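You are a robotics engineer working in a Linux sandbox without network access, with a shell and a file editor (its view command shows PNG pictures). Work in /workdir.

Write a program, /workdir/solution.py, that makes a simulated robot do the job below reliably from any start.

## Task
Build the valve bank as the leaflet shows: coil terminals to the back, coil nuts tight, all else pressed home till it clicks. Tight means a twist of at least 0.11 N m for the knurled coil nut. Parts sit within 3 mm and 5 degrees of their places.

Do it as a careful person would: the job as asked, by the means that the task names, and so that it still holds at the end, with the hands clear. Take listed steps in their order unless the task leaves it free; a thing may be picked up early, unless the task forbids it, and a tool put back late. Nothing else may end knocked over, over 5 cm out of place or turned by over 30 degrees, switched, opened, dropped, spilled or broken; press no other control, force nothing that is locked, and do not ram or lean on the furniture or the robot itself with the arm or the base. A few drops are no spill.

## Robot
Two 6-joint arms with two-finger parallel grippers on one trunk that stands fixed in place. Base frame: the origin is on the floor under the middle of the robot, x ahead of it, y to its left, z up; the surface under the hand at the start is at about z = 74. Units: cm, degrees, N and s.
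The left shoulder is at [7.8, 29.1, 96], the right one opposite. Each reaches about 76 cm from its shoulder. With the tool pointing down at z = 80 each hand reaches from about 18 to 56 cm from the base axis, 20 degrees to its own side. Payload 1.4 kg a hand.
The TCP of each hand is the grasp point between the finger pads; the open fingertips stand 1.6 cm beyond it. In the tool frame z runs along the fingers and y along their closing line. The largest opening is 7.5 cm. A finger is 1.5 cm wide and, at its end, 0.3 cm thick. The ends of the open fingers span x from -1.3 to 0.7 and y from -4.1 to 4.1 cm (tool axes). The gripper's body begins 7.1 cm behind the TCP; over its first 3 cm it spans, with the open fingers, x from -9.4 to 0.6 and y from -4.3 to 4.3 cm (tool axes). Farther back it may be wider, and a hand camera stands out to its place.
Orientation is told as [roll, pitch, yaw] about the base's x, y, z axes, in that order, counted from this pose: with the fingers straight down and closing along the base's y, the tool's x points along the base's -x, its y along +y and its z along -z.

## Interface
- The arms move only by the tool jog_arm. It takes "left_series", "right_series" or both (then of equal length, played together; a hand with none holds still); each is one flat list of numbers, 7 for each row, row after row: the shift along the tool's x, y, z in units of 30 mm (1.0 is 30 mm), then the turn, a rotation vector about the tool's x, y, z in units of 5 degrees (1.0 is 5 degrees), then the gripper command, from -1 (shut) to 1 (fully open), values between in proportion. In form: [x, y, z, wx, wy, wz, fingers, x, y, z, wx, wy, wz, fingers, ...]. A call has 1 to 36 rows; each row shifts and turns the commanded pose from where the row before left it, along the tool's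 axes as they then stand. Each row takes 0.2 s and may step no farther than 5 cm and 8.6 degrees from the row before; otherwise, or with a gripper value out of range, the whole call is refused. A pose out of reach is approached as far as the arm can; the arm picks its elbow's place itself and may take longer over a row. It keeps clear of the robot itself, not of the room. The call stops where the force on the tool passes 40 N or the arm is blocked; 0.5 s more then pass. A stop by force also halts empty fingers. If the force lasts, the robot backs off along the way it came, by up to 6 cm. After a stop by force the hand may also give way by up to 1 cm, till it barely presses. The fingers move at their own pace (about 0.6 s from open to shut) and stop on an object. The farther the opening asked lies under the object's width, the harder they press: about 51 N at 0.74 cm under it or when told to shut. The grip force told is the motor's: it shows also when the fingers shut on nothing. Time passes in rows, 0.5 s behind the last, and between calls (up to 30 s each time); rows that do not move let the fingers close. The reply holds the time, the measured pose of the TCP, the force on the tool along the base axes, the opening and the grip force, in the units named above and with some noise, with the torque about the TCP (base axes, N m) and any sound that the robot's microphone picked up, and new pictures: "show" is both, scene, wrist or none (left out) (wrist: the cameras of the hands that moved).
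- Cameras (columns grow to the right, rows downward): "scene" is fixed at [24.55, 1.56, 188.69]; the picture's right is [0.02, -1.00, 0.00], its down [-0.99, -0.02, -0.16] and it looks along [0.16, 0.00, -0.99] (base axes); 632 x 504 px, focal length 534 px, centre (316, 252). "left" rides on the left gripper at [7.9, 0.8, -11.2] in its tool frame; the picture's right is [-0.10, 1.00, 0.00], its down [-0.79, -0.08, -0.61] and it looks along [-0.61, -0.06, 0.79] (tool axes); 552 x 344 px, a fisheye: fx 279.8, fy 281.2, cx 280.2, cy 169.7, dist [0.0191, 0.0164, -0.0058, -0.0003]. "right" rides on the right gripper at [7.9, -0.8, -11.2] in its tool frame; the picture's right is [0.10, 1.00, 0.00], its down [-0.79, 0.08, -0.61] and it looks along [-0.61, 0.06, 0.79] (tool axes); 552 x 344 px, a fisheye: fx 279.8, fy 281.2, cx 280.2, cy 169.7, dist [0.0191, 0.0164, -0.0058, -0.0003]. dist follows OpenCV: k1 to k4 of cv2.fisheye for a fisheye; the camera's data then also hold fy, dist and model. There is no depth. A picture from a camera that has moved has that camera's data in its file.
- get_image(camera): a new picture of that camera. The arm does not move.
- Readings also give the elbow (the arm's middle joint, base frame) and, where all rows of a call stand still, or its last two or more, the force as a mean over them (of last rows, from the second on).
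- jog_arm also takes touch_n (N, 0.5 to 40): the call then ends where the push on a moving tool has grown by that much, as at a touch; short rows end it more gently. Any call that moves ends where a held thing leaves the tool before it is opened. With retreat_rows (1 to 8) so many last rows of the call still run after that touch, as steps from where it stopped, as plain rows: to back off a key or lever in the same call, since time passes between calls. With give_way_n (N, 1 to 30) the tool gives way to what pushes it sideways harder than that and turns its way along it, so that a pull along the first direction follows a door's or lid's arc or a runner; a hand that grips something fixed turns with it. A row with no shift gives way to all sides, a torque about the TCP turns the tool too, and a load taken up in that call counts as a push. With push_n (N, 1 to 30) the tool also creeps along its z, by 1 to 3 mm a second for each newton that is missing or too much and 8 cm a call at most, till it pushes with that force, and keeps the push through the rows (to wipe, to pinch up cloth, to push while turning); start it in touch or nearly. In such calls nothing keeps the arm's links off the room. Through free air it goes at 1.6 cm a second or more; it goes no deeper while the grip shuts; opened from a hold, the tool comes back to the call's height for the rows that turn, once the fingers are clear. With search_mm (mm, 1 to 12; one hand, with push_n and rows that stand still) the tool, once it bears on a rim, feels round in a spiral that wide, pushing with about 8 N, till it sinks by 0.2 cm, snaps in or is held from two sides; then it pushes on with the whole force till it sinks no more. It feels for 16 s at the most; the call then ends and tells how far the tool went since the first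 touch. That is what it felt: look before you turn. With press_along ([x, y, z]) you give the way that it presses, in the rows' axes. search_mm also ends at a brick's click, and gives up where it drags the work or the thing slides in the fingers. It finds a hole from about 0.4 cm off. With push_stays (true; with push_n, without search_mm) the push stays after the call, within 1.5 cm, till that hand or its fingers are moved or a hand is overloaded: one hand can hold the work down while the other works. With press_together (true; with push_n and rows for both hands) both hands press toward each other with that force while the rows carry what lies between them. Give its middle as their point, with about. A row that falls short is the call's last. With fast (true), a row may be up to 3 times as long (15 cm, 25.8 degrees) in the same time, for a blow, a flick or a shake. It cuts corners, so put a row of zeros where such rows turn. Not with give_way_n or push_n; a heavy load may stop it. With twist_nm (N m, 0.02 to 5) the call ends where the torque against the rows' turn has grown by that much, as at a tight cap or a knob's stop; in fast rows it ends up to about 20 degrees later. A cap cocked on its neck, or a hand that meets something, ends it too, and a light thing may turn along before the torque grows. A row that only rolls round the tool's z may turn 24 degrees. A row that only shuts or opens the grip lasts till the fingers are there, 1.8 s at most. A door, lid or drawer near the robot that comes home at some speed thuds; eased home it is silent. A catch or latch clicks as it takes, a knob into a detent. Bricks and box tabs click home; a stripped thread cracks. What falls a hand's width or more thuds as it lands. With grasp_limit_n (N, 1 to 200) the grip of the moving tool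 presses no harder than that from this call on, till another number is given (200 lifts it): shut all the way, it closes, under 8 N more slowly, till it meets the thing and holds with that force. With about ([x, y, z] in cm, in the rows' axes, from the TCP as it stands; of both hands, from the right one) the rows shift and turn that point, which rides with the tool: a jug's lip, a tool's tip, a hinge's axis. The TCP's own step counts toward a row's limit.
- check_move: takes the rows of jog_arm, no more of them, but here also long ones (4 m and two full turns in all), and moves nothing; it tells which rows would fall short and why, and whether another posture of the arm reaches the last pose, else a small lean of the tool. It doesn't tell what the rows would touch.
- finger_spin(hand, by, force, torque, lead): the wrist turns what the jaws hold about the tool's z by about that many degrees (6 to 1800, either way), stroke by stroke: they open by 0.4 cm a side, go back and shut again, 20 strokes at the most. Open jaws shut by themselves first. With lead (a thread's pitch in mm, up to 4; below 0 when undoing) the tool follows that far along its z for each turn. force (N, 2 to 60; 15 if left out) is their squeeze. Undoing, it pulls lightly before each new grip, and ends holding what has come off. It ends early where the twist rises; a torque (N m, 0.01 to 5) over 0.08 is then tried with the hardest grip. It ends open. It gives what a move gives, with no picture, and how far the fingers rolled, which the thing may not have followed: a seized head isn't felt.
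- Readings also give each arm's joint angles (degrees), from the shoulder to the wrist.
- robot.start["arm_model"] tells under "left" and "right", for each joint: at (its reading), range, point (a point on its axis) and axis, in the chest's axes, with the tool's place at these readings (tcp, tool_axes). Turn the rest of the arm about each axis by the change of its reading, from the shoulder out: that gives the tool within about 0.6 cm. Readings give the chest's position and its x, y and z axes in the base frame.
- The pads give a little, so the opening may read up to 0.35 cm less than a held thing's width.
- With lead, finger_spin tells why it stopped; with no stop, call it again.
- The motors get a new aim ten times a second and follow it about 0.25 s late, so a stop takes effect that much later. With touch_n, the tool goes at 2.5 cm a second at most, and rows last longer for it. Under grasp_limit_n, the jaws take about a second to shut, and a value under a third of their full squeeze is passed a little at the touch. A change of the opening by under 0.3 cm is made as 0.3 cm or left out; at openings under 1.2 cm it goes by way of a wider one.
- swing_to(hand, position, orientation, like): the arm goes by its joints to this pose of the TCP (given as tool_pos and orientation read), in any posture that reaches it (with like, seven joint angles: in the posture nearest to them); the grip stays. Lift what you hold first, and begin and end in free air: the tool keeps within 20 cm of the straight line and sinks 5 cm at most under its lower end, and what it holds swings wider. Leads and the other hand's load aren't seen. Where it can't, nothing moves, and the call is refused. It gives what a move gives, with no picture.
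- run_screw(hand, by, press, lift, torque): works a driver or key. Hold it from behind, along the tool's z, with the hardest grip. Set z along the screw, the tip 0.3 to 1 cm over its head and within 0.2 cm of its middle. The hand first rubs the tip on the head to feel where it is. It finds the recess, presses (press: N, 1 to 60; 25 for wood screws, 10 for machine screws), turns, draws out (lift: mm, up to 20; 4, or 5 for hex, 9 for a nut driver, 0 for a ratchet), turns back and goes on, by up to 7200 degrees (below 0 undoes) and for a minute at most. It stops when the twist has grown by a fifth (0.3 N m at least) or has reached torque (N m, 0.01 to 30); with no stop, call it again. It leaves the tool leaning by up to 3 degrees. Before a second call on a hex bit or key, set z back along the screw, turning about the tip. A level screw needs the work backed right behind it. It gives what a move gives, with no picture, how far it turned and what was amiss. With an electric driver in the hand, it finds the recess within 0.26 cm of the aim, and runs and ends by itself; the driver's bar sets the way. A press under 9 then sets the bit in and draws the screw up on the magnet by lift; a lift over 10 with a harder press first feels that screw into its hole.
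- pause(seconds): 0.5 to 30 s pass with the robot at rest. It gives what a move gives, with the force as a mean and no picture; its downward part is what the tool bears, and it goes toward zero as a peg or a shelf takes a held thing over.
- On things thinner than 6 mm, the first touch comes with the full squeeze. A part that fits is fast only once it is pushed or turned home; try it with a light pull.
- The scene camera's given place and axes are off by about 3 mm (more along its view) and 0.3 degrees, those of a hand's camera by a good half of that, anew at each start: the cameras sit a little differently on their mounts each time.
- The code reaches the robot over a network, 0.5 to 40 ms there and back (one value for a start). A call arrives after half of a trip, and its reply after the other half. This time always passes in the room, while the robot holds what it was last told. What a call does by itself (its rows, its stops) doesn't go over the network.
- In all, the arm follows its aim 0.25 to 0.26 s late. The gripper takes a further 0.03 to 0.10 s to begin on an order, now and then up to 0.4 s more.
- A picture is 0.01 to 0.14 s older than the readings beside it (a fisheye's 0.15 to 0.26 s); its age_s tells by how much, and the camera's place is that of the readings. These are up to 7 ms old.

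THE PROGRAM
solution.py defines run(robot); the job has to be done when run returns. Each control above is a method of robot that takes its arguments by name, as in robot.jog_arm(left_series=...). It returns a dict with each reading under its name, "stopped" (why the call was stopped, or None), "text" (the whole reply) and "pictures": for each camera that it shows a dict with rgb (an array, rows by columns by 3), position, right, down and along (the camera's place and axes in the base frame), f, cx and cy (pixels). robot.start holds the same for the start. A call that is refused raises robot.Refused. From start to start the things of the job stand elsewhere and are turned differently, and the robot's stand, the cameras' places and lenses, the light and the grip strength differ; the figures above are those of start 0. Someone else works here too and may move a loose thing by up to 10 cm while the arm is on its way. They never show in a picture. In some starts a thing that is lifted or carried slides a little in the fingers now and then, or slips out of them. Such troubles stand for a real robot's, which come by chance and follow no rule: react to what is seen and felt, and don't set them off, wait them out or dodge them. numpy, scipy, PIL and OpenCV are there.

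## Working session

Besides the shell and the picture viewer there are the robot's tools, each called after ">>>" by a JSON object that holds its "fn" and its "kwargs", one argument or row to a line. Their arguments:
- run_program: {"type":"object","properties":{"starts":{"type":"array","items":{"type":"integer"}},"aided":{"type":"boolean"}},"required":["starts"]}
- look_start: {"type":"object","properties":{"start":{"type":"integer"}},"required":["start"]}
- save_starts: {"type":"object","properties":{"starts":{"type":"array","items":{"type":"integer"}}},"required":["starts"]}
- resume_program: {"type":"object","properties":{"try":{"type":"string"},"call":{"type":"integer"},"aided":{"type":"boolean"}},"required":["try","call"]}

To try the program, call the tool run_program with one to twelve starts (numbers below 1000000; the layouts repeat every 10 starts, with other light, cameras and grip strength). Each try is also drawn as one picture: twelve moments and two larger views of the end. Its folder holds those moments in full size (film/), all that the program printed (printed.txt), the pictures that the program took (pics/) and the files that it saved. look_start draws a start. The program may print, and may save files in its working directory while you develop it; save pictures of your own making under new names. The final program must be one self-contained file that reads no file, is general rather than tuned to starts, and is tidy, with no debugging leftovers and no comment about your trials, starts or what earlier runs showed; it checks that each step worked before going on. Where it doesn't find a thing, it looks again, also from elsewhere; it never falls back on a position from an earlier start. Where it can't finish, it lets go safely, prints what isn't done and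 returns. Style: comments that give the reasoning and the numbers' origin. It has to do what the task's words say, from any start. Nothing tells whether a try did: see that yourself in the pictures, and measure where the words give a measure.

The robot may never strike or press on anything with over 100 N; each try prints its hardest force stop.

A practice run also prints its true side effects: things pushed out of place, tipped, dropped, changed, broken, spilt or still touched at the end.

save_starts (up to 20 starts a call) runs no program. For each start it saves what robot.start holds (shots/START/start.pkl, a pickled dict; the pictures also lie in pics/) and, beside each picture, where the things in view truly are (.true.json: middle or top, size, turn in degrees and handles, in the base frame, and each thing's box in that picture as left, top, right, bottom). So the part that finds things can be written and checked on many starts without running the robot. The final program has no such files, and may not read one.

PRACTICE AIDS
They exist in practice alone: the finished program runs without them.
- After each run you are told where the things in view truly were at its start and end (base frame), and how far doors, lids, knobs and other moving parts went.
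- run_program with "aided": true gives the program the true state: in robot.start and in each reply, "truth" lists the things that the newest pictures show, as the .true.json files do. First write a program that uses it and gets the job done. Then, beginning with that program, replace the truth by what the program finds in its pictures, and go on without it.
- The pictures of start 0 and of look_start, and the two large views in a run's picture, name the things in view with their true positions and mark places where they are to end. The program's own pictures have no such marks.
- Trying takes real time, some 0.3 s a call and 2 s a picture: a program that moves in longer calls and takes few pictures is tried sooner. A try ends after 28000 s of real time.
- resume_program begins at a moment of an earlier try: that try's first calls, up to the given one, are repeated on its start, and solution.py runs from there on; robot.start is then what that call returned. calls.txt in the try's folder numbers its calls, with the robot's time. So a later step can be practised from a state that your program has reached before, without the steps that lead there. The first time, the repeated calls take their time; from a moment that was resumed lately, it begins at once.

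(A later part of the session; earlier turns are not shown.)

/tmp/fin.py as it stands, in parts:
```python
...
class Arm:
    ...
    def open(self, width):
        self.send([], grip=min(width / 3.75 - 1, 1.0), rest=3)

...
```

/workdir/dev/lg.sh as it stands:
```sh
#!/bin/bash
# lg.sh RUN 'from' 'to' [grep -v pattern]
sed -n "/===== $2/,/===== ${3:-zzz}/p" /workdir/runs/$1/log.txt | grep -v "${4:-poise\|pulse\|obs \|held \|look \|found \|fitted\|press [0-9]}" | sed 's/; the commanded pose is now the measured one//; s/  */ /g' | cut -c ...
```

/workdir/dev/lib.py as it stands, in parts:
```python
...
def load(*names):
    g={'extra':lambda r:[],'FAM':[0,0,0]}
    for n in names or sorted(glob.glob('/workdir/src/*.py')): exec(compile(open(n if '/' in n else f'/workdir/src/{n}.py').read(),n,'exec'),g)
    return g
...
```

>>> {"fn": "run_program", "kwargs": {
  "starts": [11,18,10,17,12,13,19,16],
  "aided": true
}}

```text
start 11: the program ran to its end; ended at 3752 s after 2247 calls; force stops 0; side effects: none; picture: runs/029_start11/film.png
truly, at the start (base frame, cm): plug-on coil middle [51.1, 37.2, 75.3], turned -59.0 degrees; plug-on coil middle [49.6, 23.0, 75.3], turned -101.0 degrees; plug-on coil middle [51.2, 27.8, 75.3], turned -88.0 degrees; plug-on coil middle [57.3, 27.7, 75.3], turned -87.0 degrees; blue bank valve middle [38.6, 20.8, 77.0], turned -72.0 degrees; green bank valve middle [43.5, 48.5, 75.1], turned -34.0 degrees; yellow bank valve middle [66.5, 14.7, 75.1], turned -155.0 degrees; orange bank valve middle [57.2, 50.7, 75.1], turned 97.0 degrees; knurled coil nut middle [37.1, -31.8, 74.6], turned -110.0 degrees; knurled coil nut middle [42.1, -5.5, 74.6], turned 158.0 degrees; knurled coil nut middle [29.0, -10.7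, 74.6], turned 91.0 degrees; knurled coil nut middle [67.6, -9.3, 74.6], turned 73.0 degrees; blanking plate middle [67.2, -2.7, 74.9], turned -137.0 degrees; port stopper middle [37.6, -46.0, 74.6], turned -17.0 degrees; port stopper middle [50.9, -27.1, 74.6], turned 141.0 degrees; push-in gauge middle [42.8, -16.8, 76.1], turned -178.0 degrees
truly, at the end (base frame, cm): plug-on coil middle [56.6, -6.9, 81.7], turned -91.0 degrees; plug-on coil middle [56.5, 7.7, 81.7], turned -91.0 degrees; plug-on coil middle [56.5, -2.1, 81.7], turned -92.0 degrees; plug-on coil middle [56.5, 2.9, 81.7], turned -89.0 degrees; blue bank valve middle [53.5, 7.7, 80.6], turned -90.0 degrees; green bank valve middle [53.5, 2.9, 80.6], turned -90.0 degrees; yellow bank valve middle [53.5, -2.0, 80.6], turned -91.0 degrees; orange bank valve middle [53.5, -6.8, 80.6], turned -90.0 degrees; knurled coil nut middle [55.9, -6.8, 83.6], turned -101.0 degrees; knurled coil nut middle [55.9, 7.8, 83.6], turned -153.0 degrees; knurled coil nut middle [55.9, 2.9, 83.6], turned -76.0 degrees; knurled coil nut middle [55.9, -2.0, 83.6], turned 152.0 degrees; blanking plate middle [53.5, -11.6, 78.5], turned -90.0 degrees; port stopper middle [50.8, -6.8, 80.8], turned 153.0 degrees; port stopper middle [50.8, -2.0, 80.8], turned -152.0 degrees; push-in gauge middle [55.5, 13.0, 78.3], turned 157.0 degrees
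orange valve: the part slipped out of the fingers
orange valve: the part is not where it was
plate: the part slipped out of the fingers
The valve bank is built.

start 18: the program ran to its end; ended at 3863 s after 2260 calls; force stops 0; side effects: none; picture: runs/029_start18/film.png
truly, at the start (base frame, cm): plug-on coil middle [44.2, 21.0, 75.3], turned 136.0 degrees; plug-on coil middle [49.8, 13.5, 75.3], turned 78.0 degrees; plug-on coil middle [61.6, 12.0, 75.3], turned -91.0 degrees; plug-on coil middle [57.8, 7.3, 75.3], turned -83.0 degrees; blue bank valve middle [64.1, 21.0, 75.1], turned -26.0 degrees; green bank valve middle [45.8, 34.8, 75.1], turned 166.0 degrees; yellow bank valve middle [30.7, -6.7, 75.1], turned -76.0 degrees; orange bank valve middle [29.0, 29.4, 75.1], turned -15.0 degrees; knurled coil nut middle [39.0, -17.9, 74.6], turned 80.0 degrees; knurled coil nut middle [39.6, -64.1, 74.6], turned 138.0 degrees; knurled coil nut middle [40.0, -28.2, 74.6], turned -110.0 degrees; knurled coil nut middle [70.7, -55.9, 74.6], turned -69.0 degrees; blanking plate middle [68.9, 7.2, 74.9], turned 176.0 degrees; port stopper middle [55.1, -63.4, 74.6], turned -9.0 degrees; port stopper middle [63.6, -55.7, 74.6], turned -21.0 degrees; push-in gauge middle [58.3, -33.3, 76.1], turned 57.0 degrees
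truly, at the end (base frame, cm): plug-on coil middle [51.6, -21.7, 81.7], turned -89.0 degrees; plug-on coil middle [51.5, -12.3, 81.7], turned -90.0 degrees; plug-on coil middle [51.6, -17.0, 81.7], turned -90.0 degrees; plug-on coil middle [51.5, -7.4, 81.8], turned -90.0 degrees; blue bank valve middle [48.5, -7.4, 80.7], turned -90.0 degrees; green bank valve middle [48.5, -12.2, 80.6], turned -90.0 degrees; yellow bank valve middle [48.5, -17.0, 80.6], turned -90.0 degrees; orange bank valve middle [48.5, -21.8, 80.6], turned -90.0 degrees; knurled coil nut middle [50.8, -7.4, 83.7], turned -140.0 degrees; knurled coil nut middle [50.9, -17.0, 83.6], turned -137.0 degrees; knurled coil nut middle [50.9, -12.2, 83.6], turned -32.0 degrees; knurled coil nut middle [50.9, -21.8, 83.6], turned 130.0 degrees; blanking plate middle [48.5, -26.6, 78.5], turned -90.0 degrees; port stopper middle [45.8, -21.8, 80.8], turned -93.0 degrees; port stopper middle [45.8, -17.0, 80.8], turned 140.0 degrees; push-in gauge middle [50.5, -2.0, 78.3], turned 64.0 degrees
green valve: the part slipped out of the fingers
nut on the yellow valve: the part is not where it was
nut on the yellow valve: the fingers missed the part
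nut on the orange valve: the part is not where it was
The valve bank is built.

start 10: the program ran to its end; ended at 3497 s after 2298 calls; force stops 0; side effects: none; picture: runs/029_start10/film.png
truly, at the start (base frame, cm): plug-on coil middle [54.5, 43.7, 75.3], turned -101.0 degrees; plug-on coil middle [45.0, 22.2, 75.3], turned -78.0 degrees; plug-on coil middle [60.7, 27.3, 75.3], turned -62.0 degrees; plug-on coil middle [64.7, 11.2, 75.3], turned -83.0 degrees; blue bank valve middle [48.6, 28.3, 77.0], turned -121.0 degrees; green bank valve middle [33.7, 29.9, 75.1], turned -97.0 degrees; yellow bank valve middle [63.0, 2.0, 75.1], turned 174.0 degrees; orange bank valve middle [72.4, 33.0, 75.1], turned 80.0 degrees; knurled coil nut middle [37.4, -34.8, 74.6], turned -1.0 degrees; knurled coil nut middle [27.3, -31.9, 74.6], turned -37.0 degrees; knurled coil nut middle [59.4, -18.8, 74.6], turned 147.0 degrees; knurled coil nut middle [42.9, -46.8, 74.6], turned -130.0 degrees; blanking plate middle [43.7, 40.4, 74.9], turned 51.0 degrees; port stopper middle [39.0, -30.4, 74.6], turned -105.0 degrees; port stopper middle [62.7, -32.1, 74.6], turned 152.0 degrees; push-in gauge middle [33.8, -27.3, 76.1], turned 105.0 degrees
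truly, at the end (base frame, cm): plug-on coil middle [51.6, -6.8, 81.7], turned -91.0 degrees; plug-on coil middle [51.5, -2.0, 81.8], turned -91.0 degrees; plug-on coil middle [51.6, 2.7, 81.7], turned -94.0 degrees; plug-on coil middle [51.6, 7.6, 81.7], turned -95.0 degrees; blue bank valve middle [48.5, 7.6, 80.6], turned -90.0 degrees; green bank valve middle [48.5, 2.8, 80.6], turned -91.0 degrees; yellow bank valve middle [48.5, -2.0, 80.7], turned -91.0 degrees; orange bank valve middle [48.5, -6.8, 80.6], turned -90.0 degrees; knurled coil nut middle [50.9, 2.8, 83.6], turned 29.0 degrees; knurled coil nut middle [50.8, -2.0, 83.7], turned -35.0 degrees; knurled coil nut middle [50.9, 7.7, 83.6], turned -152.0 degrees; knurled coil nut middle [50.9, -6.8, 83.6], turned 79.0 degrees; blanking plate middle [48.5, -11.6, 78.5], turned -90.0 degrees; port stopper middle [45.8, -2.0, 80.8], turned -168.0 degrees; port stopper middle [45.8, -6.8, 80.8], turned -82.0 degrees; push-in gauge middle [50.5, 13.0, 78.3], turned 134.0 degrees
coil on the blue valve: the part is not where it was
The valve bank is built.

start 17: the program ran to its end; ended at 3911 s after 2188 calls; force stops 2, the hardest at 40 N; side effects: none; picture: runs/029_start17/film.png
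truly, at the start (base frame, cm): plug-on coil middle [66.7, 18.8, 75.3], turned -96.0 degrees; plug-on coil middle [64.9, 12.3, 75.3], turned -94.0 degrees; plug-on coil middle [52.3, 15.1, 75.3], turned -108.0 degrees; plug-on coil middle [60.4, -5.4, 75.3], turned -53.0 degrees; blue bank valve middle [38.1, 9.2, 77.0], turned -67.0 degrees; green bank valve middle [45.8, 32.3, 75.1], turned 88.0 degrees; yellow bank valve middle [73.0, 10.4, 75.1], turned 22.0 degrees; orange bank valve middle [75.8, 24.8, 75.1], turned 165.0 degrees; knurled coil nut middle [44.9, -38.5, 74.6], turned 45.0 degrees; knurled coil nut middle [57.5, -36.1, 74.6], turned -45.0 degrees; knurled coil nut middle [33.0, -54.9, 74.6], turned 104.0 degrees; knurled coil nut middle [38.9, -38.7, 74.6], turned -142.0 degrees; blanking plate middle [61.5, -18.4, 74.9], turned -63.0 degrees; port stopper middle [64.2, -41.4, 74.6], turned -115.0 degrees; port stopper middle [69.4, -57.6, 74.6], turned -12.0 degrees; push-in gauge middle [41.6, -31.8, 76.1], turned -174.0 degrees
truly, at the end (base frame, cm): plug-on coil middle [51.5, -21.8, 81.8], turned -90.0 degrees; plug-on coil middle [51.5, -17.0, 81.7], turned -91.0 degrees; plug-on coil middle [51.6, -12.2, 81.7], turned -89.0 degrees; plug-on coil middle [51.6, -7.6, 81.7], turned -95.0 degrees; blue bank valve middle [48.5, -7.4, 80.6], turned -90.0 degrees; green bank valve middle [48.5, -12.2, 80.6], turned -90.0 degrees; yellow bank valve middle [48.5, -17.0, 80.6], turned -90.0 degrees; orange bank valve middle [48.5, -21.8, 80.7], turned -90.0 degrees; knurled coil nut middle [50.9, -12.2, 83.6], turned 180.0 degrees; knurled coil nut middle [50.9, -7.5, 83.6], turned 117.0 degrees; knurled coil nut middle [50.8, -21.8, 83.7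], turned -108.0 degrees; knurled coil nut middle [50.9, -17.0, 83.6], turned 28.0 degrees; blanking plate middle [48.5, -26.6, 78.5], turned -90.0 degrees; port stopper middle [45.8, -17.0, 80.8], turned 161.0 degrees; port stopper middle [81.5, 20.4, 74.7], turned 14.0 degrees; push-in gauge middle [50.5, -2.0, 78.3], turned -76.0 degrees
yellow valve: the part is not where it was
yellow valve: the fingers missed the part
yellow valve: the fingers missed the part
coil on the blue valve: the part slipped out of the fingers
coil on the blue valve: the part slipped out of the fingers
stopper in the orange valve: the part slipped out of the fingers
stopper in the orange valve: the arm was stopped
stopper in the orange valve: the arm was stopped
stopper in the orange valve: no hand can take it
stopper in the orange valve: no hand can take it
stopper in the orange valve: no hand can take it
stopper in the orange valve: no hand can take it
stopper in the orange valve: no hand can take it
front silencer: the part is not where it was
front silencer: the part is not where it was
stopper in the orange valve: no hand can take it
stopper in the orange valve: no hand can take it
stopper in the orange valve: no hand can take it
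stopper in the orange valve: no hand can take it
Not done: stopper in the orange valve

start 12: the program ran to its end; ended at 5781 s after 3659 calls; force stops 1, the hardest at 40 N; side effects: none; picture: runs/029_start12/film.png
truly, at the start (base frame, cm): plug-on coil middle [61.8, 33.8, 75.3], turned -115.0 degrees; plug-on coil middle [49.8, 21.0, 75.3], turned -103.0 degrees; plug-on coil middle [55.8, 22.7, 75.3], turned -123.0 degrees; plug-on coil middle [62.6, 12.0, 75.3], turned -96.0 degrees; blue bank valve middle [42.7, 27.9, 77.0], turned -103.0 degrees; green bank valve middle [43.3, 36.5, 75.1], turned -28.0 degrees; yellow bank valve middle [32.4, 14.9, 75.1], turned -135.0 degrees; orange bank valve middle [68.2, 25.3, 75.1], turned -15.0 degrees; knurled coil nut middle [30.7, -38.7, 74.6], turned -94.0 degrees; knurled coil nut middle [57.0, -12.5, 74.6], turned 35.0 degrees; knurled coil nut middle [48.6, -52.8, 74.6], turned -153.0 degrees; knurled coil nut middle [36.7, -27.1, 74.6], turned -111.0 degrees; blanking plate middle [52.5, 46.4, 74.9], turned 150.0 degrees; port stopper middle [62.4, -41.4, 74.6], turned 57.0 degrees; port stopper middle [58.9, -26.3, 74.6], turned -145.0 degrees; push-in gauge middle [56.5, -27.5, 75.5], turned 102.0 degrees
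truly, at the end (base frame, cm): plug-on coil middle [51.5, -11.8, 81.7], turned -90.0 degrees; plug-on coil middle [51.6, -2.2, 81.7], turned -91.0 degrees; plug-on coil middle [51.6, -7.0, 81.7], turned -90.0 degrees; plug-on coil middle [51.6, 2.6, 81.7], turned -91.0 degrees; blue bank valve middle [48.5, 2.6, 80.6], turned -90.0 degrees; green bank valve middle [48.5, -2.2, 80.6], turned -90.0 degrees; yellow bank valve middle [48.5, -7.0, 80.6], turned -90.0 degrees; orange bank valve middle [48.5, -11.8, 80.6], turned -90.0 degrees; knurled coil nut middle [50.9, -11.8, 83.6], turned 110.0 degrees; knurled coil nut middle [50.9, 2.6, 83.6], turned 74.0 degrees; knurled coil nut middle [50.9, -7.0, 83.6], turned 13.0 degrees; knurled coil nut middle [50.9, -2.2, 83.9], turned 170.0 degrees; blanking plate middle [48.5, -16.6, 78.5], turned -90.0 degrees; port stopper middle [45.8, -11.8, 80.8], turned -176.0 degrees; port stopper middle [45.8, -7.0, 80.8], turned 113.0 degrees; push-in gauge middle [50.5, 8.0, 78.3], turned 32.0 degrees
green valve: the part slipped out of the fingers
orange valve: the part slipped out of the fingers
nut on the blue valve: the fingers missed the part
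nut on the green valve: out of reach
green valve: the part is not on its seat
nut on the green valve: the part is not where it was
nut on the green valve: out of reach
nut on the green valve: the part does not find its seat
nut on the green valve: the part does not find its seat
nut on the green valve: the part does not find its seat
nut on the green valve: the part does not find its seat
nut on the green valve: out of reach
nut on the green valve: it is nowhere to be seen
nut on the green valve: the part is not where it was
nut on the green valve: it is nowhere to be seen
nut on the green valve: the part is not where it was
Not done: nut on the green valve

start 13: the program ran to its end; ended at 3887 s after 2232 calls; force stops 0; side effects: none; picture: runs/029_start13/film.png
truly, at the start (base frame, cm): plug-on coil middle [43.8, 31.4, 75.3], turned -115.0 degrees; plug-on coil middle [48.0, 38.1, 75.3], turned -102.0 degrees; plug-on coil middle [62.0, 27.4, 75.3], turned -85.0 degrees; plug-on coil middle [58.2, 9.8, 75.3], turned -110.0 degrees; blue bank valve middle [46.3, 25.1, 77.0], turned -60.0 degrees; green bank valve middle [61.3, 51.4, 75.1], turned -179.0 degrees; yellow bank valve middle [33.3, -9.5, 75.1], turned 46.0 degrees; orange bank valve middle [30.5, 33.4, 75.1], turned -114.0 degrees; knurled coil nut middle [63.2, -10.5, 74.6], turned 164.0 degrees; knurled coil nut middle [36.0, -22.0, 74.6], turned 32.0 degrees; knurled coil nut middle [69.1, -34.2, 74.6], turned -28.0 degrees; knurled coil nut middle [46.8, -36.1, 74.6], turned 163.0 degrees; blanking plate middle [55.0, 36.1, 74.9], turned 151.0 degrees; port stopper middle [65.2, -19.1, 74.6], turned -42.0 degrees; port stopper middle [35.8, -36.3, 74.6], turned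 145.0 degrees; push-in gauge middle [50.4, -49.3, 76.1], turned 176.0 degrees
truly, at the end (base frame, cm): plug-on coil middle [51.5, -2.0, 81.7], turned -91.0 degrees; plug-on coil middle [51.6, -6.8, 81.7], turned -91.0 degrees; plug-on coil middle [51.6, 2.8, 81.7], turned -90.0 degrees; plug-on coil middle [51.6, 7.6, 81.7], turned -90.0 degrees; blue bank valve middle [48.5, 7.6, 80.6], turned -90.0 degrees; green bank valve middle [48.5, 2.8, 80.6], turned -90.0 degrees; yellow bank valve middle [48.5, -2.0, 80.6], turned -90.0 degrees; orange bank valve middle [48.5, -6.8, 80.6], turned -90.0 degrees; knurled coil nut middle [50.9, 7.6, 83.6], turned -175.0 degrees; knurled coil nut middle [50.9, 2.8, 83.6], turned 72.0 degrees; knurled coil nut middle [50.9, -6.8, 83.6], turned 50.0 degrees; knurled coil nut middle [50.9, -2.0, 83.6], turned -93.0 degrees; blanking plate middle [55.0, 36.1, 74.9], turned 151.0 degrees; port stopper middle [45.8, -2.0, 80.8], turned -165.0 degrees; port stopper middle [45.8, -6.8, 80.8], turned 138.0 degrees; push-in gauge middle [50.5, 13.0, 78.3], turned -178.0 degrees
plate: the arm was stopped on its way
plate: the arm was stopped on its way
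plate: the arm was stopped on its way
plate: the arm was stopped on its way
plate: the arm was stopped on its way
plate: the arm was stopped on its way
plate: the arm was stopped on its way
plate: the arm was stopped on its way
front silencer: the part is not where it was
front silencer: the part is not where it was
front silencer: the part is not where it was
front silencer: the part is not where it was
front silencer: no hand can take it
front silencer: no hand can take it
plate: the arm was stopped on its way
plate: the arm was stopped on its way
plate: the arm was stopped on its way
plate: the arm was stopped on its way
Not done: plate

start 19: the program ran to its end; ended at 3612 s after 2277 calls; force stops 0; side effects: none; picture: runs/029_start19/film.png
truly, at the start (base frame, cm): plug-on coil middle [40.9, 25.9, 75.3], turned 143.0 degrees; plug-on coil middle [43.4, 14.5, 75.3], turned -87.0 degrees; plug-on coil middle [56.1, 10.0, 75.3], turned -106.0 degrees; plug-on coil middle [59.0, 1.3, 75.3], turned 114.0 degrees; blue bank valve middle [47.5, 9.2, 77.0], turned -91.0 degrees; green bank valve middle [49.0, 25.7, 75.1], turned -93.0 degrees; yellow bank valve middle [62.1, -18.6, 75.1], turned 51.0 degrees; orange bank valve middle [31.9, 27.9, 75.1], turned 35.0 degrees; knurled coil nut middle [34.3, -32.6, 74.6], turned -53.0 degrees; knurled coil nut middle [61.1, -27.7, 74.6], turned 146.0 degrees; knurled coil nut middle [41.9, -49.9, 74.6], turned -129.0 degrees; knurled coil nut middle [47.6, -69.4, 74.6], turned 30.0 degrees; blanking plate middle [71.7, 26.4, 74.9], turned -10.0 degrees; port stopper middle [63.0, -35.5, 74.6], turned -116.0 degrees; port stopper middle [41.1, -28.3, 74.6], turned 53.0 degrees; push-in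 gauge middle [36.5, -58.0, 76.1], turned -126.0 degrees
truly, at the end (base frame, cm): plug-on coil middle [51.6, -21.9, 81.7], turned -91.0 degrees; plug-on coil middle [51.6, -17.1, 81.7], turned -91.0 degrees; plug-on coil middle [51.6, -12.1, 81.7], turned -88.0 degrees; plug-on coil middle [51.6, -7.4, 81.7], turned -91.0 degrees; blue bank valve middle [48.5, -7.4, 80.6], turned -91.0 degrees; green bank valve middle [48.5, -12.2, 80.6], turned -90.0 degrees; yellow bank valve middle [48.5, -17.0, 80.6], turned -91.0 degrees; orange bank valve middle [48.5, -21.8, 80.6], turned -91.0 degrees; knurled coil nut middle [50.9, -12.2, 83.6], turned 173.0 degrees; knurled coil nut middle [50.9, -7.4, 83.6], turned -94.0 degrees; knurled coil nut middle [50.9, -17.0, 83.6], turned -98.0 degrees; knurled coil nut middle [50.9, -21.8, 83.6], turned -118.0 degrees; blanking plate middle [48.5, -26.6, 78.5], turned -90.0 degrees; port stopper middle [45.8, -21.8, 80.8], turned 5.0 degrees; port stopper middle [45.8, -17.0, 80.8], turned 129.0 degrees; push-in gauge middle [50.5, -2.0, 78.3], turned -8.0 degrees
blue valve: the part is not where it was
stopper in the orange valve: the part does not find its seat
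stopper in the orange valve: the part does not find its seat
The valve bank is built.

start 16: the program ran to its end; ended at 4376 s after 2112 calls; force stops 0; side effects: none; picture: runs/029_start16/film.png
truly, at the start (base frame, cm): plug-on coil middle [66.1, 22.6, 75.3], turned -87.0 degrees; plug-on coil middle [56.2, 22.9, 75.3], turned -110.0 degrees; plug-on coil middle [48.6, 7.2, 75.3], turned -111.0 degrees; plug-on coil middle [65.2, 6.1, 75.3], turned -61.0 degrees; blue bank valve middle [37.5, 2.0, 77.0], turned -106.0 degrees; green bank valve middle [40.9, 28.0, 75.1], turned 80.0 degrees; yellow bank valve middle [63.0, -3.9, 75.1], turned -66.0 degrees; orange bank valve middle [42.5, 16.3, 77.0], turned -117.0 degrees; knurled coil nut middle [37.8, -14.8, 74.6], turned -75.0 degrees; knurled coil nut middle [34.0, -48.8, 74.6], turned 84.0 degrees; knurled coil nut middle [37.4, -24.3, 74.6], turned -151.0 degrees; knurled coil nut middle [37.6, -29.6, 74.6], turned -17.0 degrees; blanking plate middle [60.0, 29.8, 74.9], turned 124.0 degrees; port stopper middle [63.2, -54.8, 74.6], turned 101.0 degrees; port stopper middle [39.6, -40.9, 74.6], turned -64.0 degrees; push-in gauge middle [34.0, -41.9, 76.1], turned -158.0 degrees
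truly, at the end (base frame, cm): plug-on coil middle [51.5, -21.8, 81.7], turned -90.0 degrees; plug-on coil middle [48.8, 23.1, 75.1], turned 47.0 degrees; plug-on coil middle [51.6, -7.5, 81.7], turned -92.0 degrees; plug-on coil middle [51.6, -12.2, 81.7], turned -91.0 degrees; blue bank valve middle [48.5, -7.4, 80.6], turned -91.0 degrees; green bank valve middle [48.5, -12.1, 80.6], turned -90.0 degrees; yellow bank valve middle [46.1, -14.2, 80.3], turned -90.0 degrees; orange bank valve middle [48.5, -21.8, 80.6], turned -90.0 degrees; knurled coil nut middle [50.9, -7.5, 83.6], turned -107.0 degrees; knurled coil nut middle [35.7, -48.0, 74.6], turned 76.0 degrees; knurled coil nut middle [50.9, -12.1, 83.6], turned 162.0 degrees; knurled coil nut middle [50.9, -21.8, 83.6], turned -65.0 degrees; blanking plate middle [60.0, 29.8, 74.9], turned 124.0 degrees; port stopper middle [63.2, -54.8, 74.6], turned 101.0 degrees; port stopper middle [45.8, -21.8, 80.8], turned 149.0 degrees; push-in gauge middle [36.4, -34.1, 75.5], turned 170.0 degrees
blue valve: the part slipped out of the fingers
yellow valve: the part is not on its seat
yellow valve: no hand can take it
yellow valve: no hand can take it
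yellow valve: no hand can take it
yellow valve: no hand can take it
yellow valve: no hand can take it
yellow valve: the part is not where it was
yellow valve: no hand can take it
plate: out of reach
plate: out of reach
plate: out of reach
plate: out of reach
plate: out of reach
plate: out of reach
plate: out of reach
plate: out of reach
coil on the orange valve: the part slipped out of the fingers
coil on the orange valve: the arm was stopped on its way
gauge: out of reach
gauge: the arm was stopped on its way
gauge: out of reach
gauge: the arm was stopped on its way
gauge: out of reach
gauge: the arm was stopped on its way
gauge: the arm was stopped on its way
gauge: out of reach
yellow valve: no hand can take it
yellow valve: no hand can take it
yellow valve: no hand can take it
yellow valve: no hand can take it
plate: out of reach
plate: out of reach
plate: out of reach
plate: out of reach
gauge: the arm was stopped on its way
gauge: the arm was stopped on its way
gauge: the arm was stopped on its way
gauge: the arm was stopped on its way
Not done: yellow valve, plate, coil on the yellow valve, nut on the yellow valve, stopper in the yellow valve, gauge
```

```bash
cd /workdir; python3 dev/st.py 029_start13 029_start16 | fold -w 230; W=170 dev/lg.sh 029_start13 'plate' 'coil on the blue' | head -30
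```

```text
## 029_start13
pre: | blue: L20 L10! | green: L30 L-40 L20! | yellow: R0 R-30 R20s! | orange: R42 L-40 R20s! | plate: <arm was stoppe> <arm was stoppe> <arm was stoppe> <arm was stoppe> <arm was stoppe> <arm was stoppe> <arm was stoppe> <arm was
 stoppe> | coil blue: L10+ | coil green: L20+ | coil yellow: L30+ | coil orange: L40+ | nut blue: R40+(13) | nut green: R30+(17) | nut yellow: R30+(15) | nut orange: R40+(14) | stopper yellow: R40 R50! | stopper orange: R10 R50! |
 back silencer: R-10 R-30+t | front silencer: <is not where i> <is not where i> <is not where i> <is not where i> <no hand can ta> <no hand can ta> R0 R-30! | gauge: R40! | nipple: R-30+t <arm was stoppe> <arm was stoppe> <arm was
 stoppe> <arm was stoppe>
## 029_start16
pre: | blue: R30 L36 <slipped out of> L33 R10! | green: L40 R20s! | yellow: R-30 R20+t <is not on its > <no hand can ta> <no hand can ta> <no hand can ta> <no hand can ta> <no hand can ta> <is not where i> <no hand can ta> | orang
e: L10 R10! | plate: <out of reach> <out of reach> <out of reach> <out of reach> <out of reach> <out of reach> <out of reach> <out of reach> | coil blue: R30+ | coil green: R10+ | coil orange: L20 <slipped out of> <arm was stoppe>
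 L40 R10+ | nut blue: R20+(12) | nut green: R10+(12) | nut orange: R10+(12) | stopper orange: R10 R50! | back silencer: R28 R-30! | front silencer: R30s! | gauge: <out of reach> <arm was stoppe> <out of reach> <arm was stoppe> <ou
t of reach> <arm was stoppe> <arm was stoppe> <out of reach> | nipple: R30 R-30! <no hand can ta> <no hand can ta> <no hand can ta> <no hand can ta> <out of reach> <out of reach> <out of reach> <out of reach> <arm was stoppe> <arm
 was stoppe> <arm was stoppe> <arm was stoppe>
===== plate 585.4 664.7 545
 later coil [62.25 28.11 75.27] 0.74
 later stopper [ 65.33 -18.93 74.63] 10.67
 later nut [ 63.37 -10.28 74.61] 3.79
 later nut [ 69.2 -34.13 74.61] 3.33
 pick plate L [20.11 7.84 74.89] lean 4.87 yaw -83.83 w 2.2 $ 6.98 24.64 False True
 !! ["left hand out of reach, approached as far as the arm can: row 3 (row 3: the arm would meet the robot's body; short by 0.5 cm and 0.0 degrees)"]
 !! ["left hand out of reach, approached as far as the arm can: row 3 (row 3: the arm would meet the robot's body; short by 0.6 cm and 0.0 degrees)"]
 !! ["left hand out of reach, approached as far as the arm can: row 4 (row 4: the arm would meet the robot's body; short by 0.4 cm and 0.0 degrees)"]
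SNAG plate Snag('the arm was stopped on its way') ['fetch', 'approach', 'hover', 'travel']
 later coil [62.25 28.11 75.27] 0.74
 later silencer [55.74 38.1 74.88] 1.2
 later stopper [ 65.33 -18.92 74.63] 10.67
 later nut [ 63.37 -10.28 74.61] 3.8
 later nut [ 69.21 -34.13 74.61] 3.33
 pick plate R [20.14 8.09 74.89] lean 14.61 yaw 96.85 w 2.2 $ 6.97 26.09 False True
 !! ["right hand out of reach, approached as far as the arm can: row 5 (row 5: the arm would meet the robot's body; short by 0.4 cm and 0.0 degrees)"]
 !! ["left hand out of reach, approached as far as the arm can: row 4 (row 4: the arm would meet the robot's body; short by 1.6 cm and 3.0 degrees)"]
 !! ["left hand out of reach, approached as far as the arm can: row 3 (row 3: the arm would meet the robot's body; short by 0.9 cm and 0.0 degrees)"]
 !! ["left hand out of reach, approached as far as the arm can: row 4 (row 4: the arm would meet the robot's body; short by 0.8 cm and 0.0 degrees)"]
SNAG plate Snag('the arm was stopped on its way') ['approach', 'confirm', 'view', 'travel']
 later coil [62.25 28.11 75.27] 0.74
 later stopper [ 65.33 -18.92 74.63] 10.67
 later nut [ 63.37 -10.28 74.61] 3.8
 later nut [ 69.21 -34.13 74.61] 3.33
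 pick plate L [20.1 8.1 74.89] lean -19.47 yaw -84.56 w 2.2 $ 7.91 26.75 False True
 !! ["left hand out of reach, approached as far as the arm can: row 5 (row 5: the arm would meet the robot's body; short by 0.3 cm and 0.0 degrees)"]
 !! ["left hand out of reach, approached as far as the arm can: row 3 (row 3: the arm would meet the robot's body; short by 0.4 cm and 0.0 degrees)"]
 !! ["left hand out of reach, approached as far as the arm can: row 4 (row 4: the arm would meet the robot's body; short by 0.4 cm and 0.0 degrees)"]
SNAG plate Snag('the arm was stopped on its way') ['fetch', 'approach', 'hover', 'travel']
```

```bash
cd /workdir; for s in 13 16; do echo == $s; grep "found" runs/029_start$s/log.txt | head -21 | awk '{printf "%s;", $0}' | sed 's/  */ /g; s/found//g' | fold -w 230; echo; done; python3 - <<'E'
import pickle,cv2,numpy as np
ims=[]
for s in (13,16):
    R=pickle.load(open(f'/workdir/runs/029_start{s}/rec.pkl','rb')); r=R[0]
    ims.append(cv2.resize(cv2.imdecode(np.frombuffer(r['pic']['rgb'],np.uint8),1)[...,::-1],None,fx=1.4,fy=1.4,interpolation=2))
cv2.imwrite('/workdir/v/m.png',np.hstack(ims))
E
```

```text
== 13
  rack [ 54.43 -34.08 75. ] 3.14 0;  blue valve [46.48 25.59 77. ] 2.55 0;  green valve [61.56 52.43 75.1 ] 2.22 1;  yellow valve [33.39 -9.21 75.1 ] 2.02 1;  orange valve [30.54 34.02 75.1 ] 3.01 1;  gauge [ 50.33 -49.32 76.09] 2
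.9 0;  plate [20.17 7.92 74.89] 2.5 0;  coil [62.12 27.98 75.27] 3.15 0;  coil [48.06 38.78 75.27] 2.89 0;  coil [58.52 10.32 75.27] 3.14 0;  coil [44.12 32.15 75.27] 2.57 0;  silencer [ 27.63 -32.98 74.88] 2.11 0;  silencer [ 86.
46 -12.61 74.88] 1.56 0;  nipple [ 71.83 -27.48 74.87] 2.49 0;  stopper [ 65.3 -18.78 74.63] 2.53 0;  stopper [ 35.95 -36.23 74.63] 2.73 0;  nut [ 46.78 -36.03 74.61] 6.22 0;  nut [ 35.98 -21.78 74.61] 6.02 0;  nut [ 63.43 -10.23 
74.61] 5.29 0;  nut [ 69.28 -34.08 74.61] 4.63 0;  rack [ 54.43 -34.08 75. ] 3.17 0;
== 16
  rack [ 55.1 -48.61 75. ] 2.89 0;  blue valve [38.26 3.29 77. ] 2.24 0;  green valve [41.68 29.54 75.1 ] 2.06 1;  yellow valve [64.18 -2.6 75.1 ] 2.6 1;  orange valve [43.18 17.77 77. ] 2.83 0;  gauge [20.9 20.26 75.95] 2.71 2;  
plate [25.1 20.93 74.89] 2.23 0;  coil [57.13 24.55 75.27] 2.87 0;  coil [67.03 23.99 75.27] 2.6 0;  coil [66.16 7.49 75.27] 2.72 0;  coil [ 19.47 -19.55 75.27] 2.85 0;  silencer [ 45.73 -44.57 74.88] 2.81 0;  silencer [ 62.57 -31
.37 74.88] 2.15 0;  nipple [ 62.3 -16.77 74.87] 2.45 0;  stopper [ 64.28 -54.06 74.63] 3.05 0;  stopper [ 40.35 -39.79 74.63] 2.39 0;  nut [49.4 10.04 74.61] 6.64 0;  nut [ 38.3 -28.66 74.61] 5.78 0;  nut [ 38.15 -23.26 74.61] 5.6
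6 0;  nut [ 38.6 -13.66 74.61] 5.38 0;  rack [ 55.1 -48.61 75. ] 2.94 0;
```

View /workdir/v/m.png

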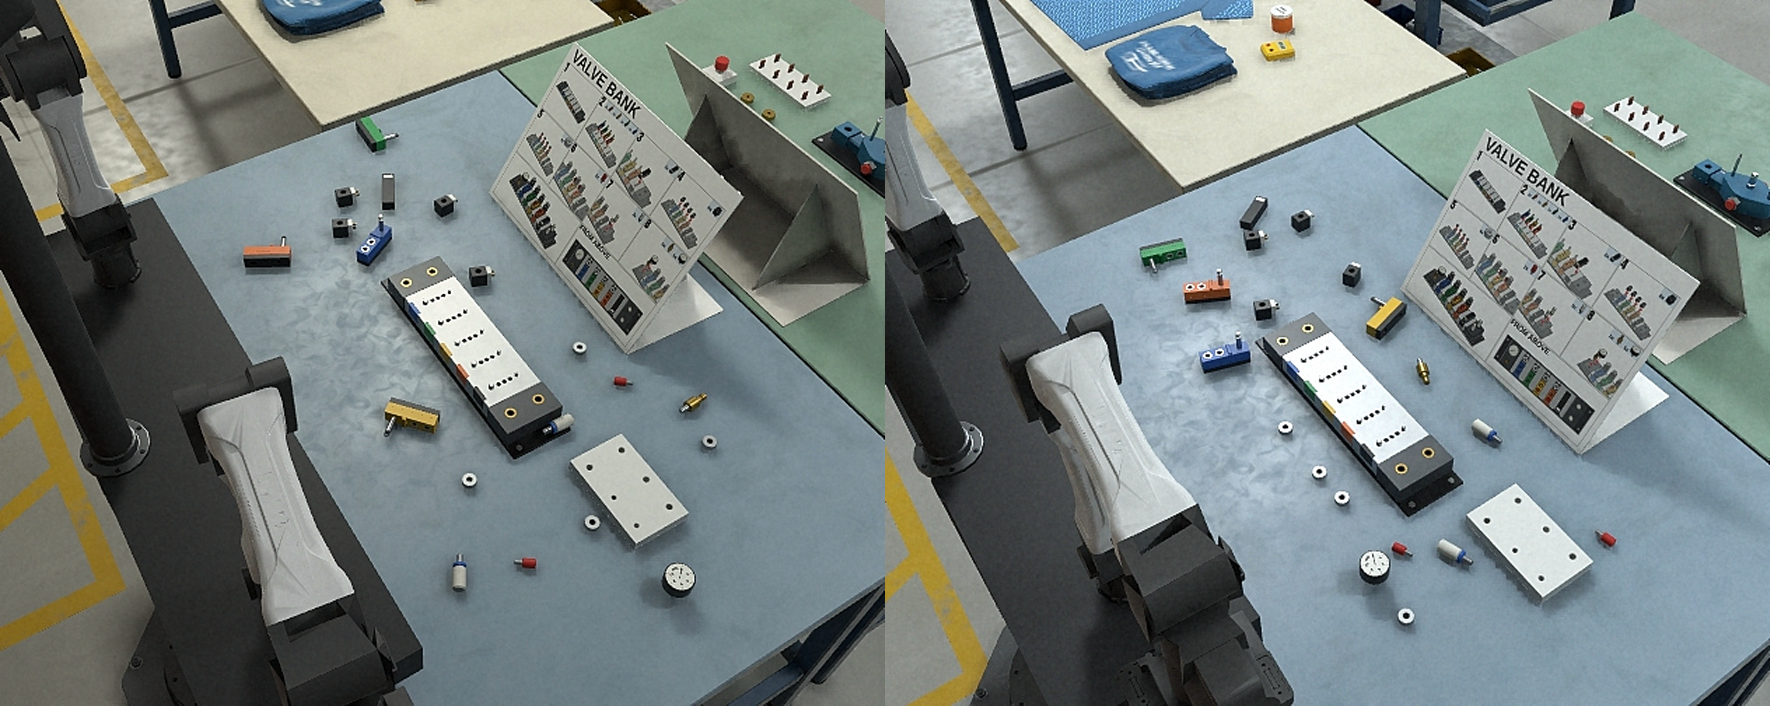

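>>> {"fn": "save_starts", "kwargs": {
  "starts": [10,11,12,13,14,15,16,17,18,19,20,21,22,23,24,25,26,27,28,29]
}}

```text
shots/10: start.pkl, pics/000_scene.true.json, pics/000_right.true.json, pics/000_left.true.json
shots/11: start.pkl, pics/000_scene.true.json, pics/000_right.true.json, pics/000_left.true.json
shots/12: start.pkl, pics/000_scene.true.json, pics/000_right.true.json, pics/000_left.true.json
shots/13: start.pkl, pics/000_scene.true.json, pics/000_right.true.json, pics/000_left.true.json
shots/14: start.pkl, pics/000_scene.true.json, pics/000_right.true.json, pics/000_left.true.json
shots/15: start.pkl, pics/000_scene.true.json, pics/000_right.true.json, pics/000_left.true.json
shots/16: start.pkl, pics/000_scene.true.json, pics/000_right.true.json, pics/000_left.true.json
shots/17: start.pkl, pics/000_scene.true.json, pics/000_right.true.json, pics/000_left.true.json
shots/18: start.pkl, pics/000_scene.true.json, pics/000_right.true.json, pics/000_left.true.json
shots/19: start.pkl, pics/000_scene.true.json, pics/000_right.true.json, pics/000_left.true.json
shots/20: start.pkl, pics/000_scene.true.json, pics/000_right.true.json, pics/000_left.true.json
shots/21: start.pkl, pics/000_scene.true.json, pics/000_right.true.json, pics/000_left.true.json
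shots/22: start.pkl, pics/000_scene.true.json, pics/000_right.true.json, pics/000_left.true.json
shots/23: start.pkl, pics/000_scene.true.json, pics/000_right.true.json, pics/000_left.true.json
shots/24: start.pkl, pics/000_scene.true.json, pics/000_right.true.json, pics/000_left.true.json
shots/25: start.pkl, pics/000_scene.true.json, pics/000_right.true.json, pics/000_left.true.json
shots/26: start.pkl, pics/000_scene.true.json, pics/000_right.true.json, pics/000_left.true.json
shots/27: start.pkl, pics/000_scene.true.json, pics/000_right.true.json, pics/000_left.true.json
shots/28: start.pkl, pics/000_scene.true.json, pics/000_right.true.json, pics/000_left.true.json
shots/29: start.pkl, pics/000_scene.true.json, pics/000_right.true.json, pics/000_left.true.json
```

>>> {"fn": "save_starts", "kwargs": {
  "starts": [30,31,32,33,34,35,36,37,38,39,40,41,42,43,44,45,46,47,48,49]
}}

```text
shots/30: start.pkl, pics/000_scene.true.json, pics/000_right.true.json, pics/000_left.true.json
shots/31: start.pkl, pics/000_scene.true.json, pics/000_right.true.json, pics/000_left.true.json
shots/32: start.pkl, pics/000_scene.true.json, pics/000_right.true.json, pics/000_left.true.json
shots/33: start.pkl, pics/000_scene.true.json, pics/000_right.true.json, pics/000_left.true.json
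shots/34: start.pkl, pics/000_scene.true.json, pics/000_right.true.json, pics/000_left.true.json
shots/35: start.pkl, pics/000_scene.true.json, pics/000_right.true.json, pics/000_left.true.json
shots/36: start.pkl, pics/000_scene.true.json, pics/000_right.true.json, pics/000_left.true.json
shots/37: start.pkl, pics/000_scene.true.json, pics/000_right.true.json, pics/000_left.true.json
shots/38: start.pkl, pics/000_scene.true.json, pics/000_right.true.json, pics/000_left.true.json
shots/39: start.pkl, pics/000_scene.true.json, pics/000_right.true.json, pics/000_left.true.json
shots/40: start.pkl, pics/000_scene.true.json, pics/000_right.true.json, pics/000_left.true.json
shots/41: start.pkl, pics/000_scene.true.json, pics/000_right.true.json, pics/000_left.true.json
shots/42: start.pkl, pics/000_scene.true.json, pics/000_right.true.json, pics/000_left.true.json
shots/43: start.pkl, pics/000_scene.true.json, pics/000_right.true.json, pics/000_left.true.json
shots/44: start.pkl, pics/000_scene.true.json, pics/000_right.true.json, pics/000_left.true.json
shots/45: start.pkl, pics/000_scene.true.json, pics/000_right.true.json, pics/000_left.true.json
shots/46: start.pkl, pics/000_scene.true.json, pics/000_right.true.json, pics/000_left.true.json
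shots/47: start.pkl, pics/000_scene.true.json, pics/000_right.true.json, pics/000_left.true.json
shots/48: start.pkl, pics/000_scene.true.json, pics/000_right.true.json, pics/000_left.true.json
shots/49: start.pkl, pics/000_scene.true.json, pics/000_right.true.json, pics/000_left.true.json
```

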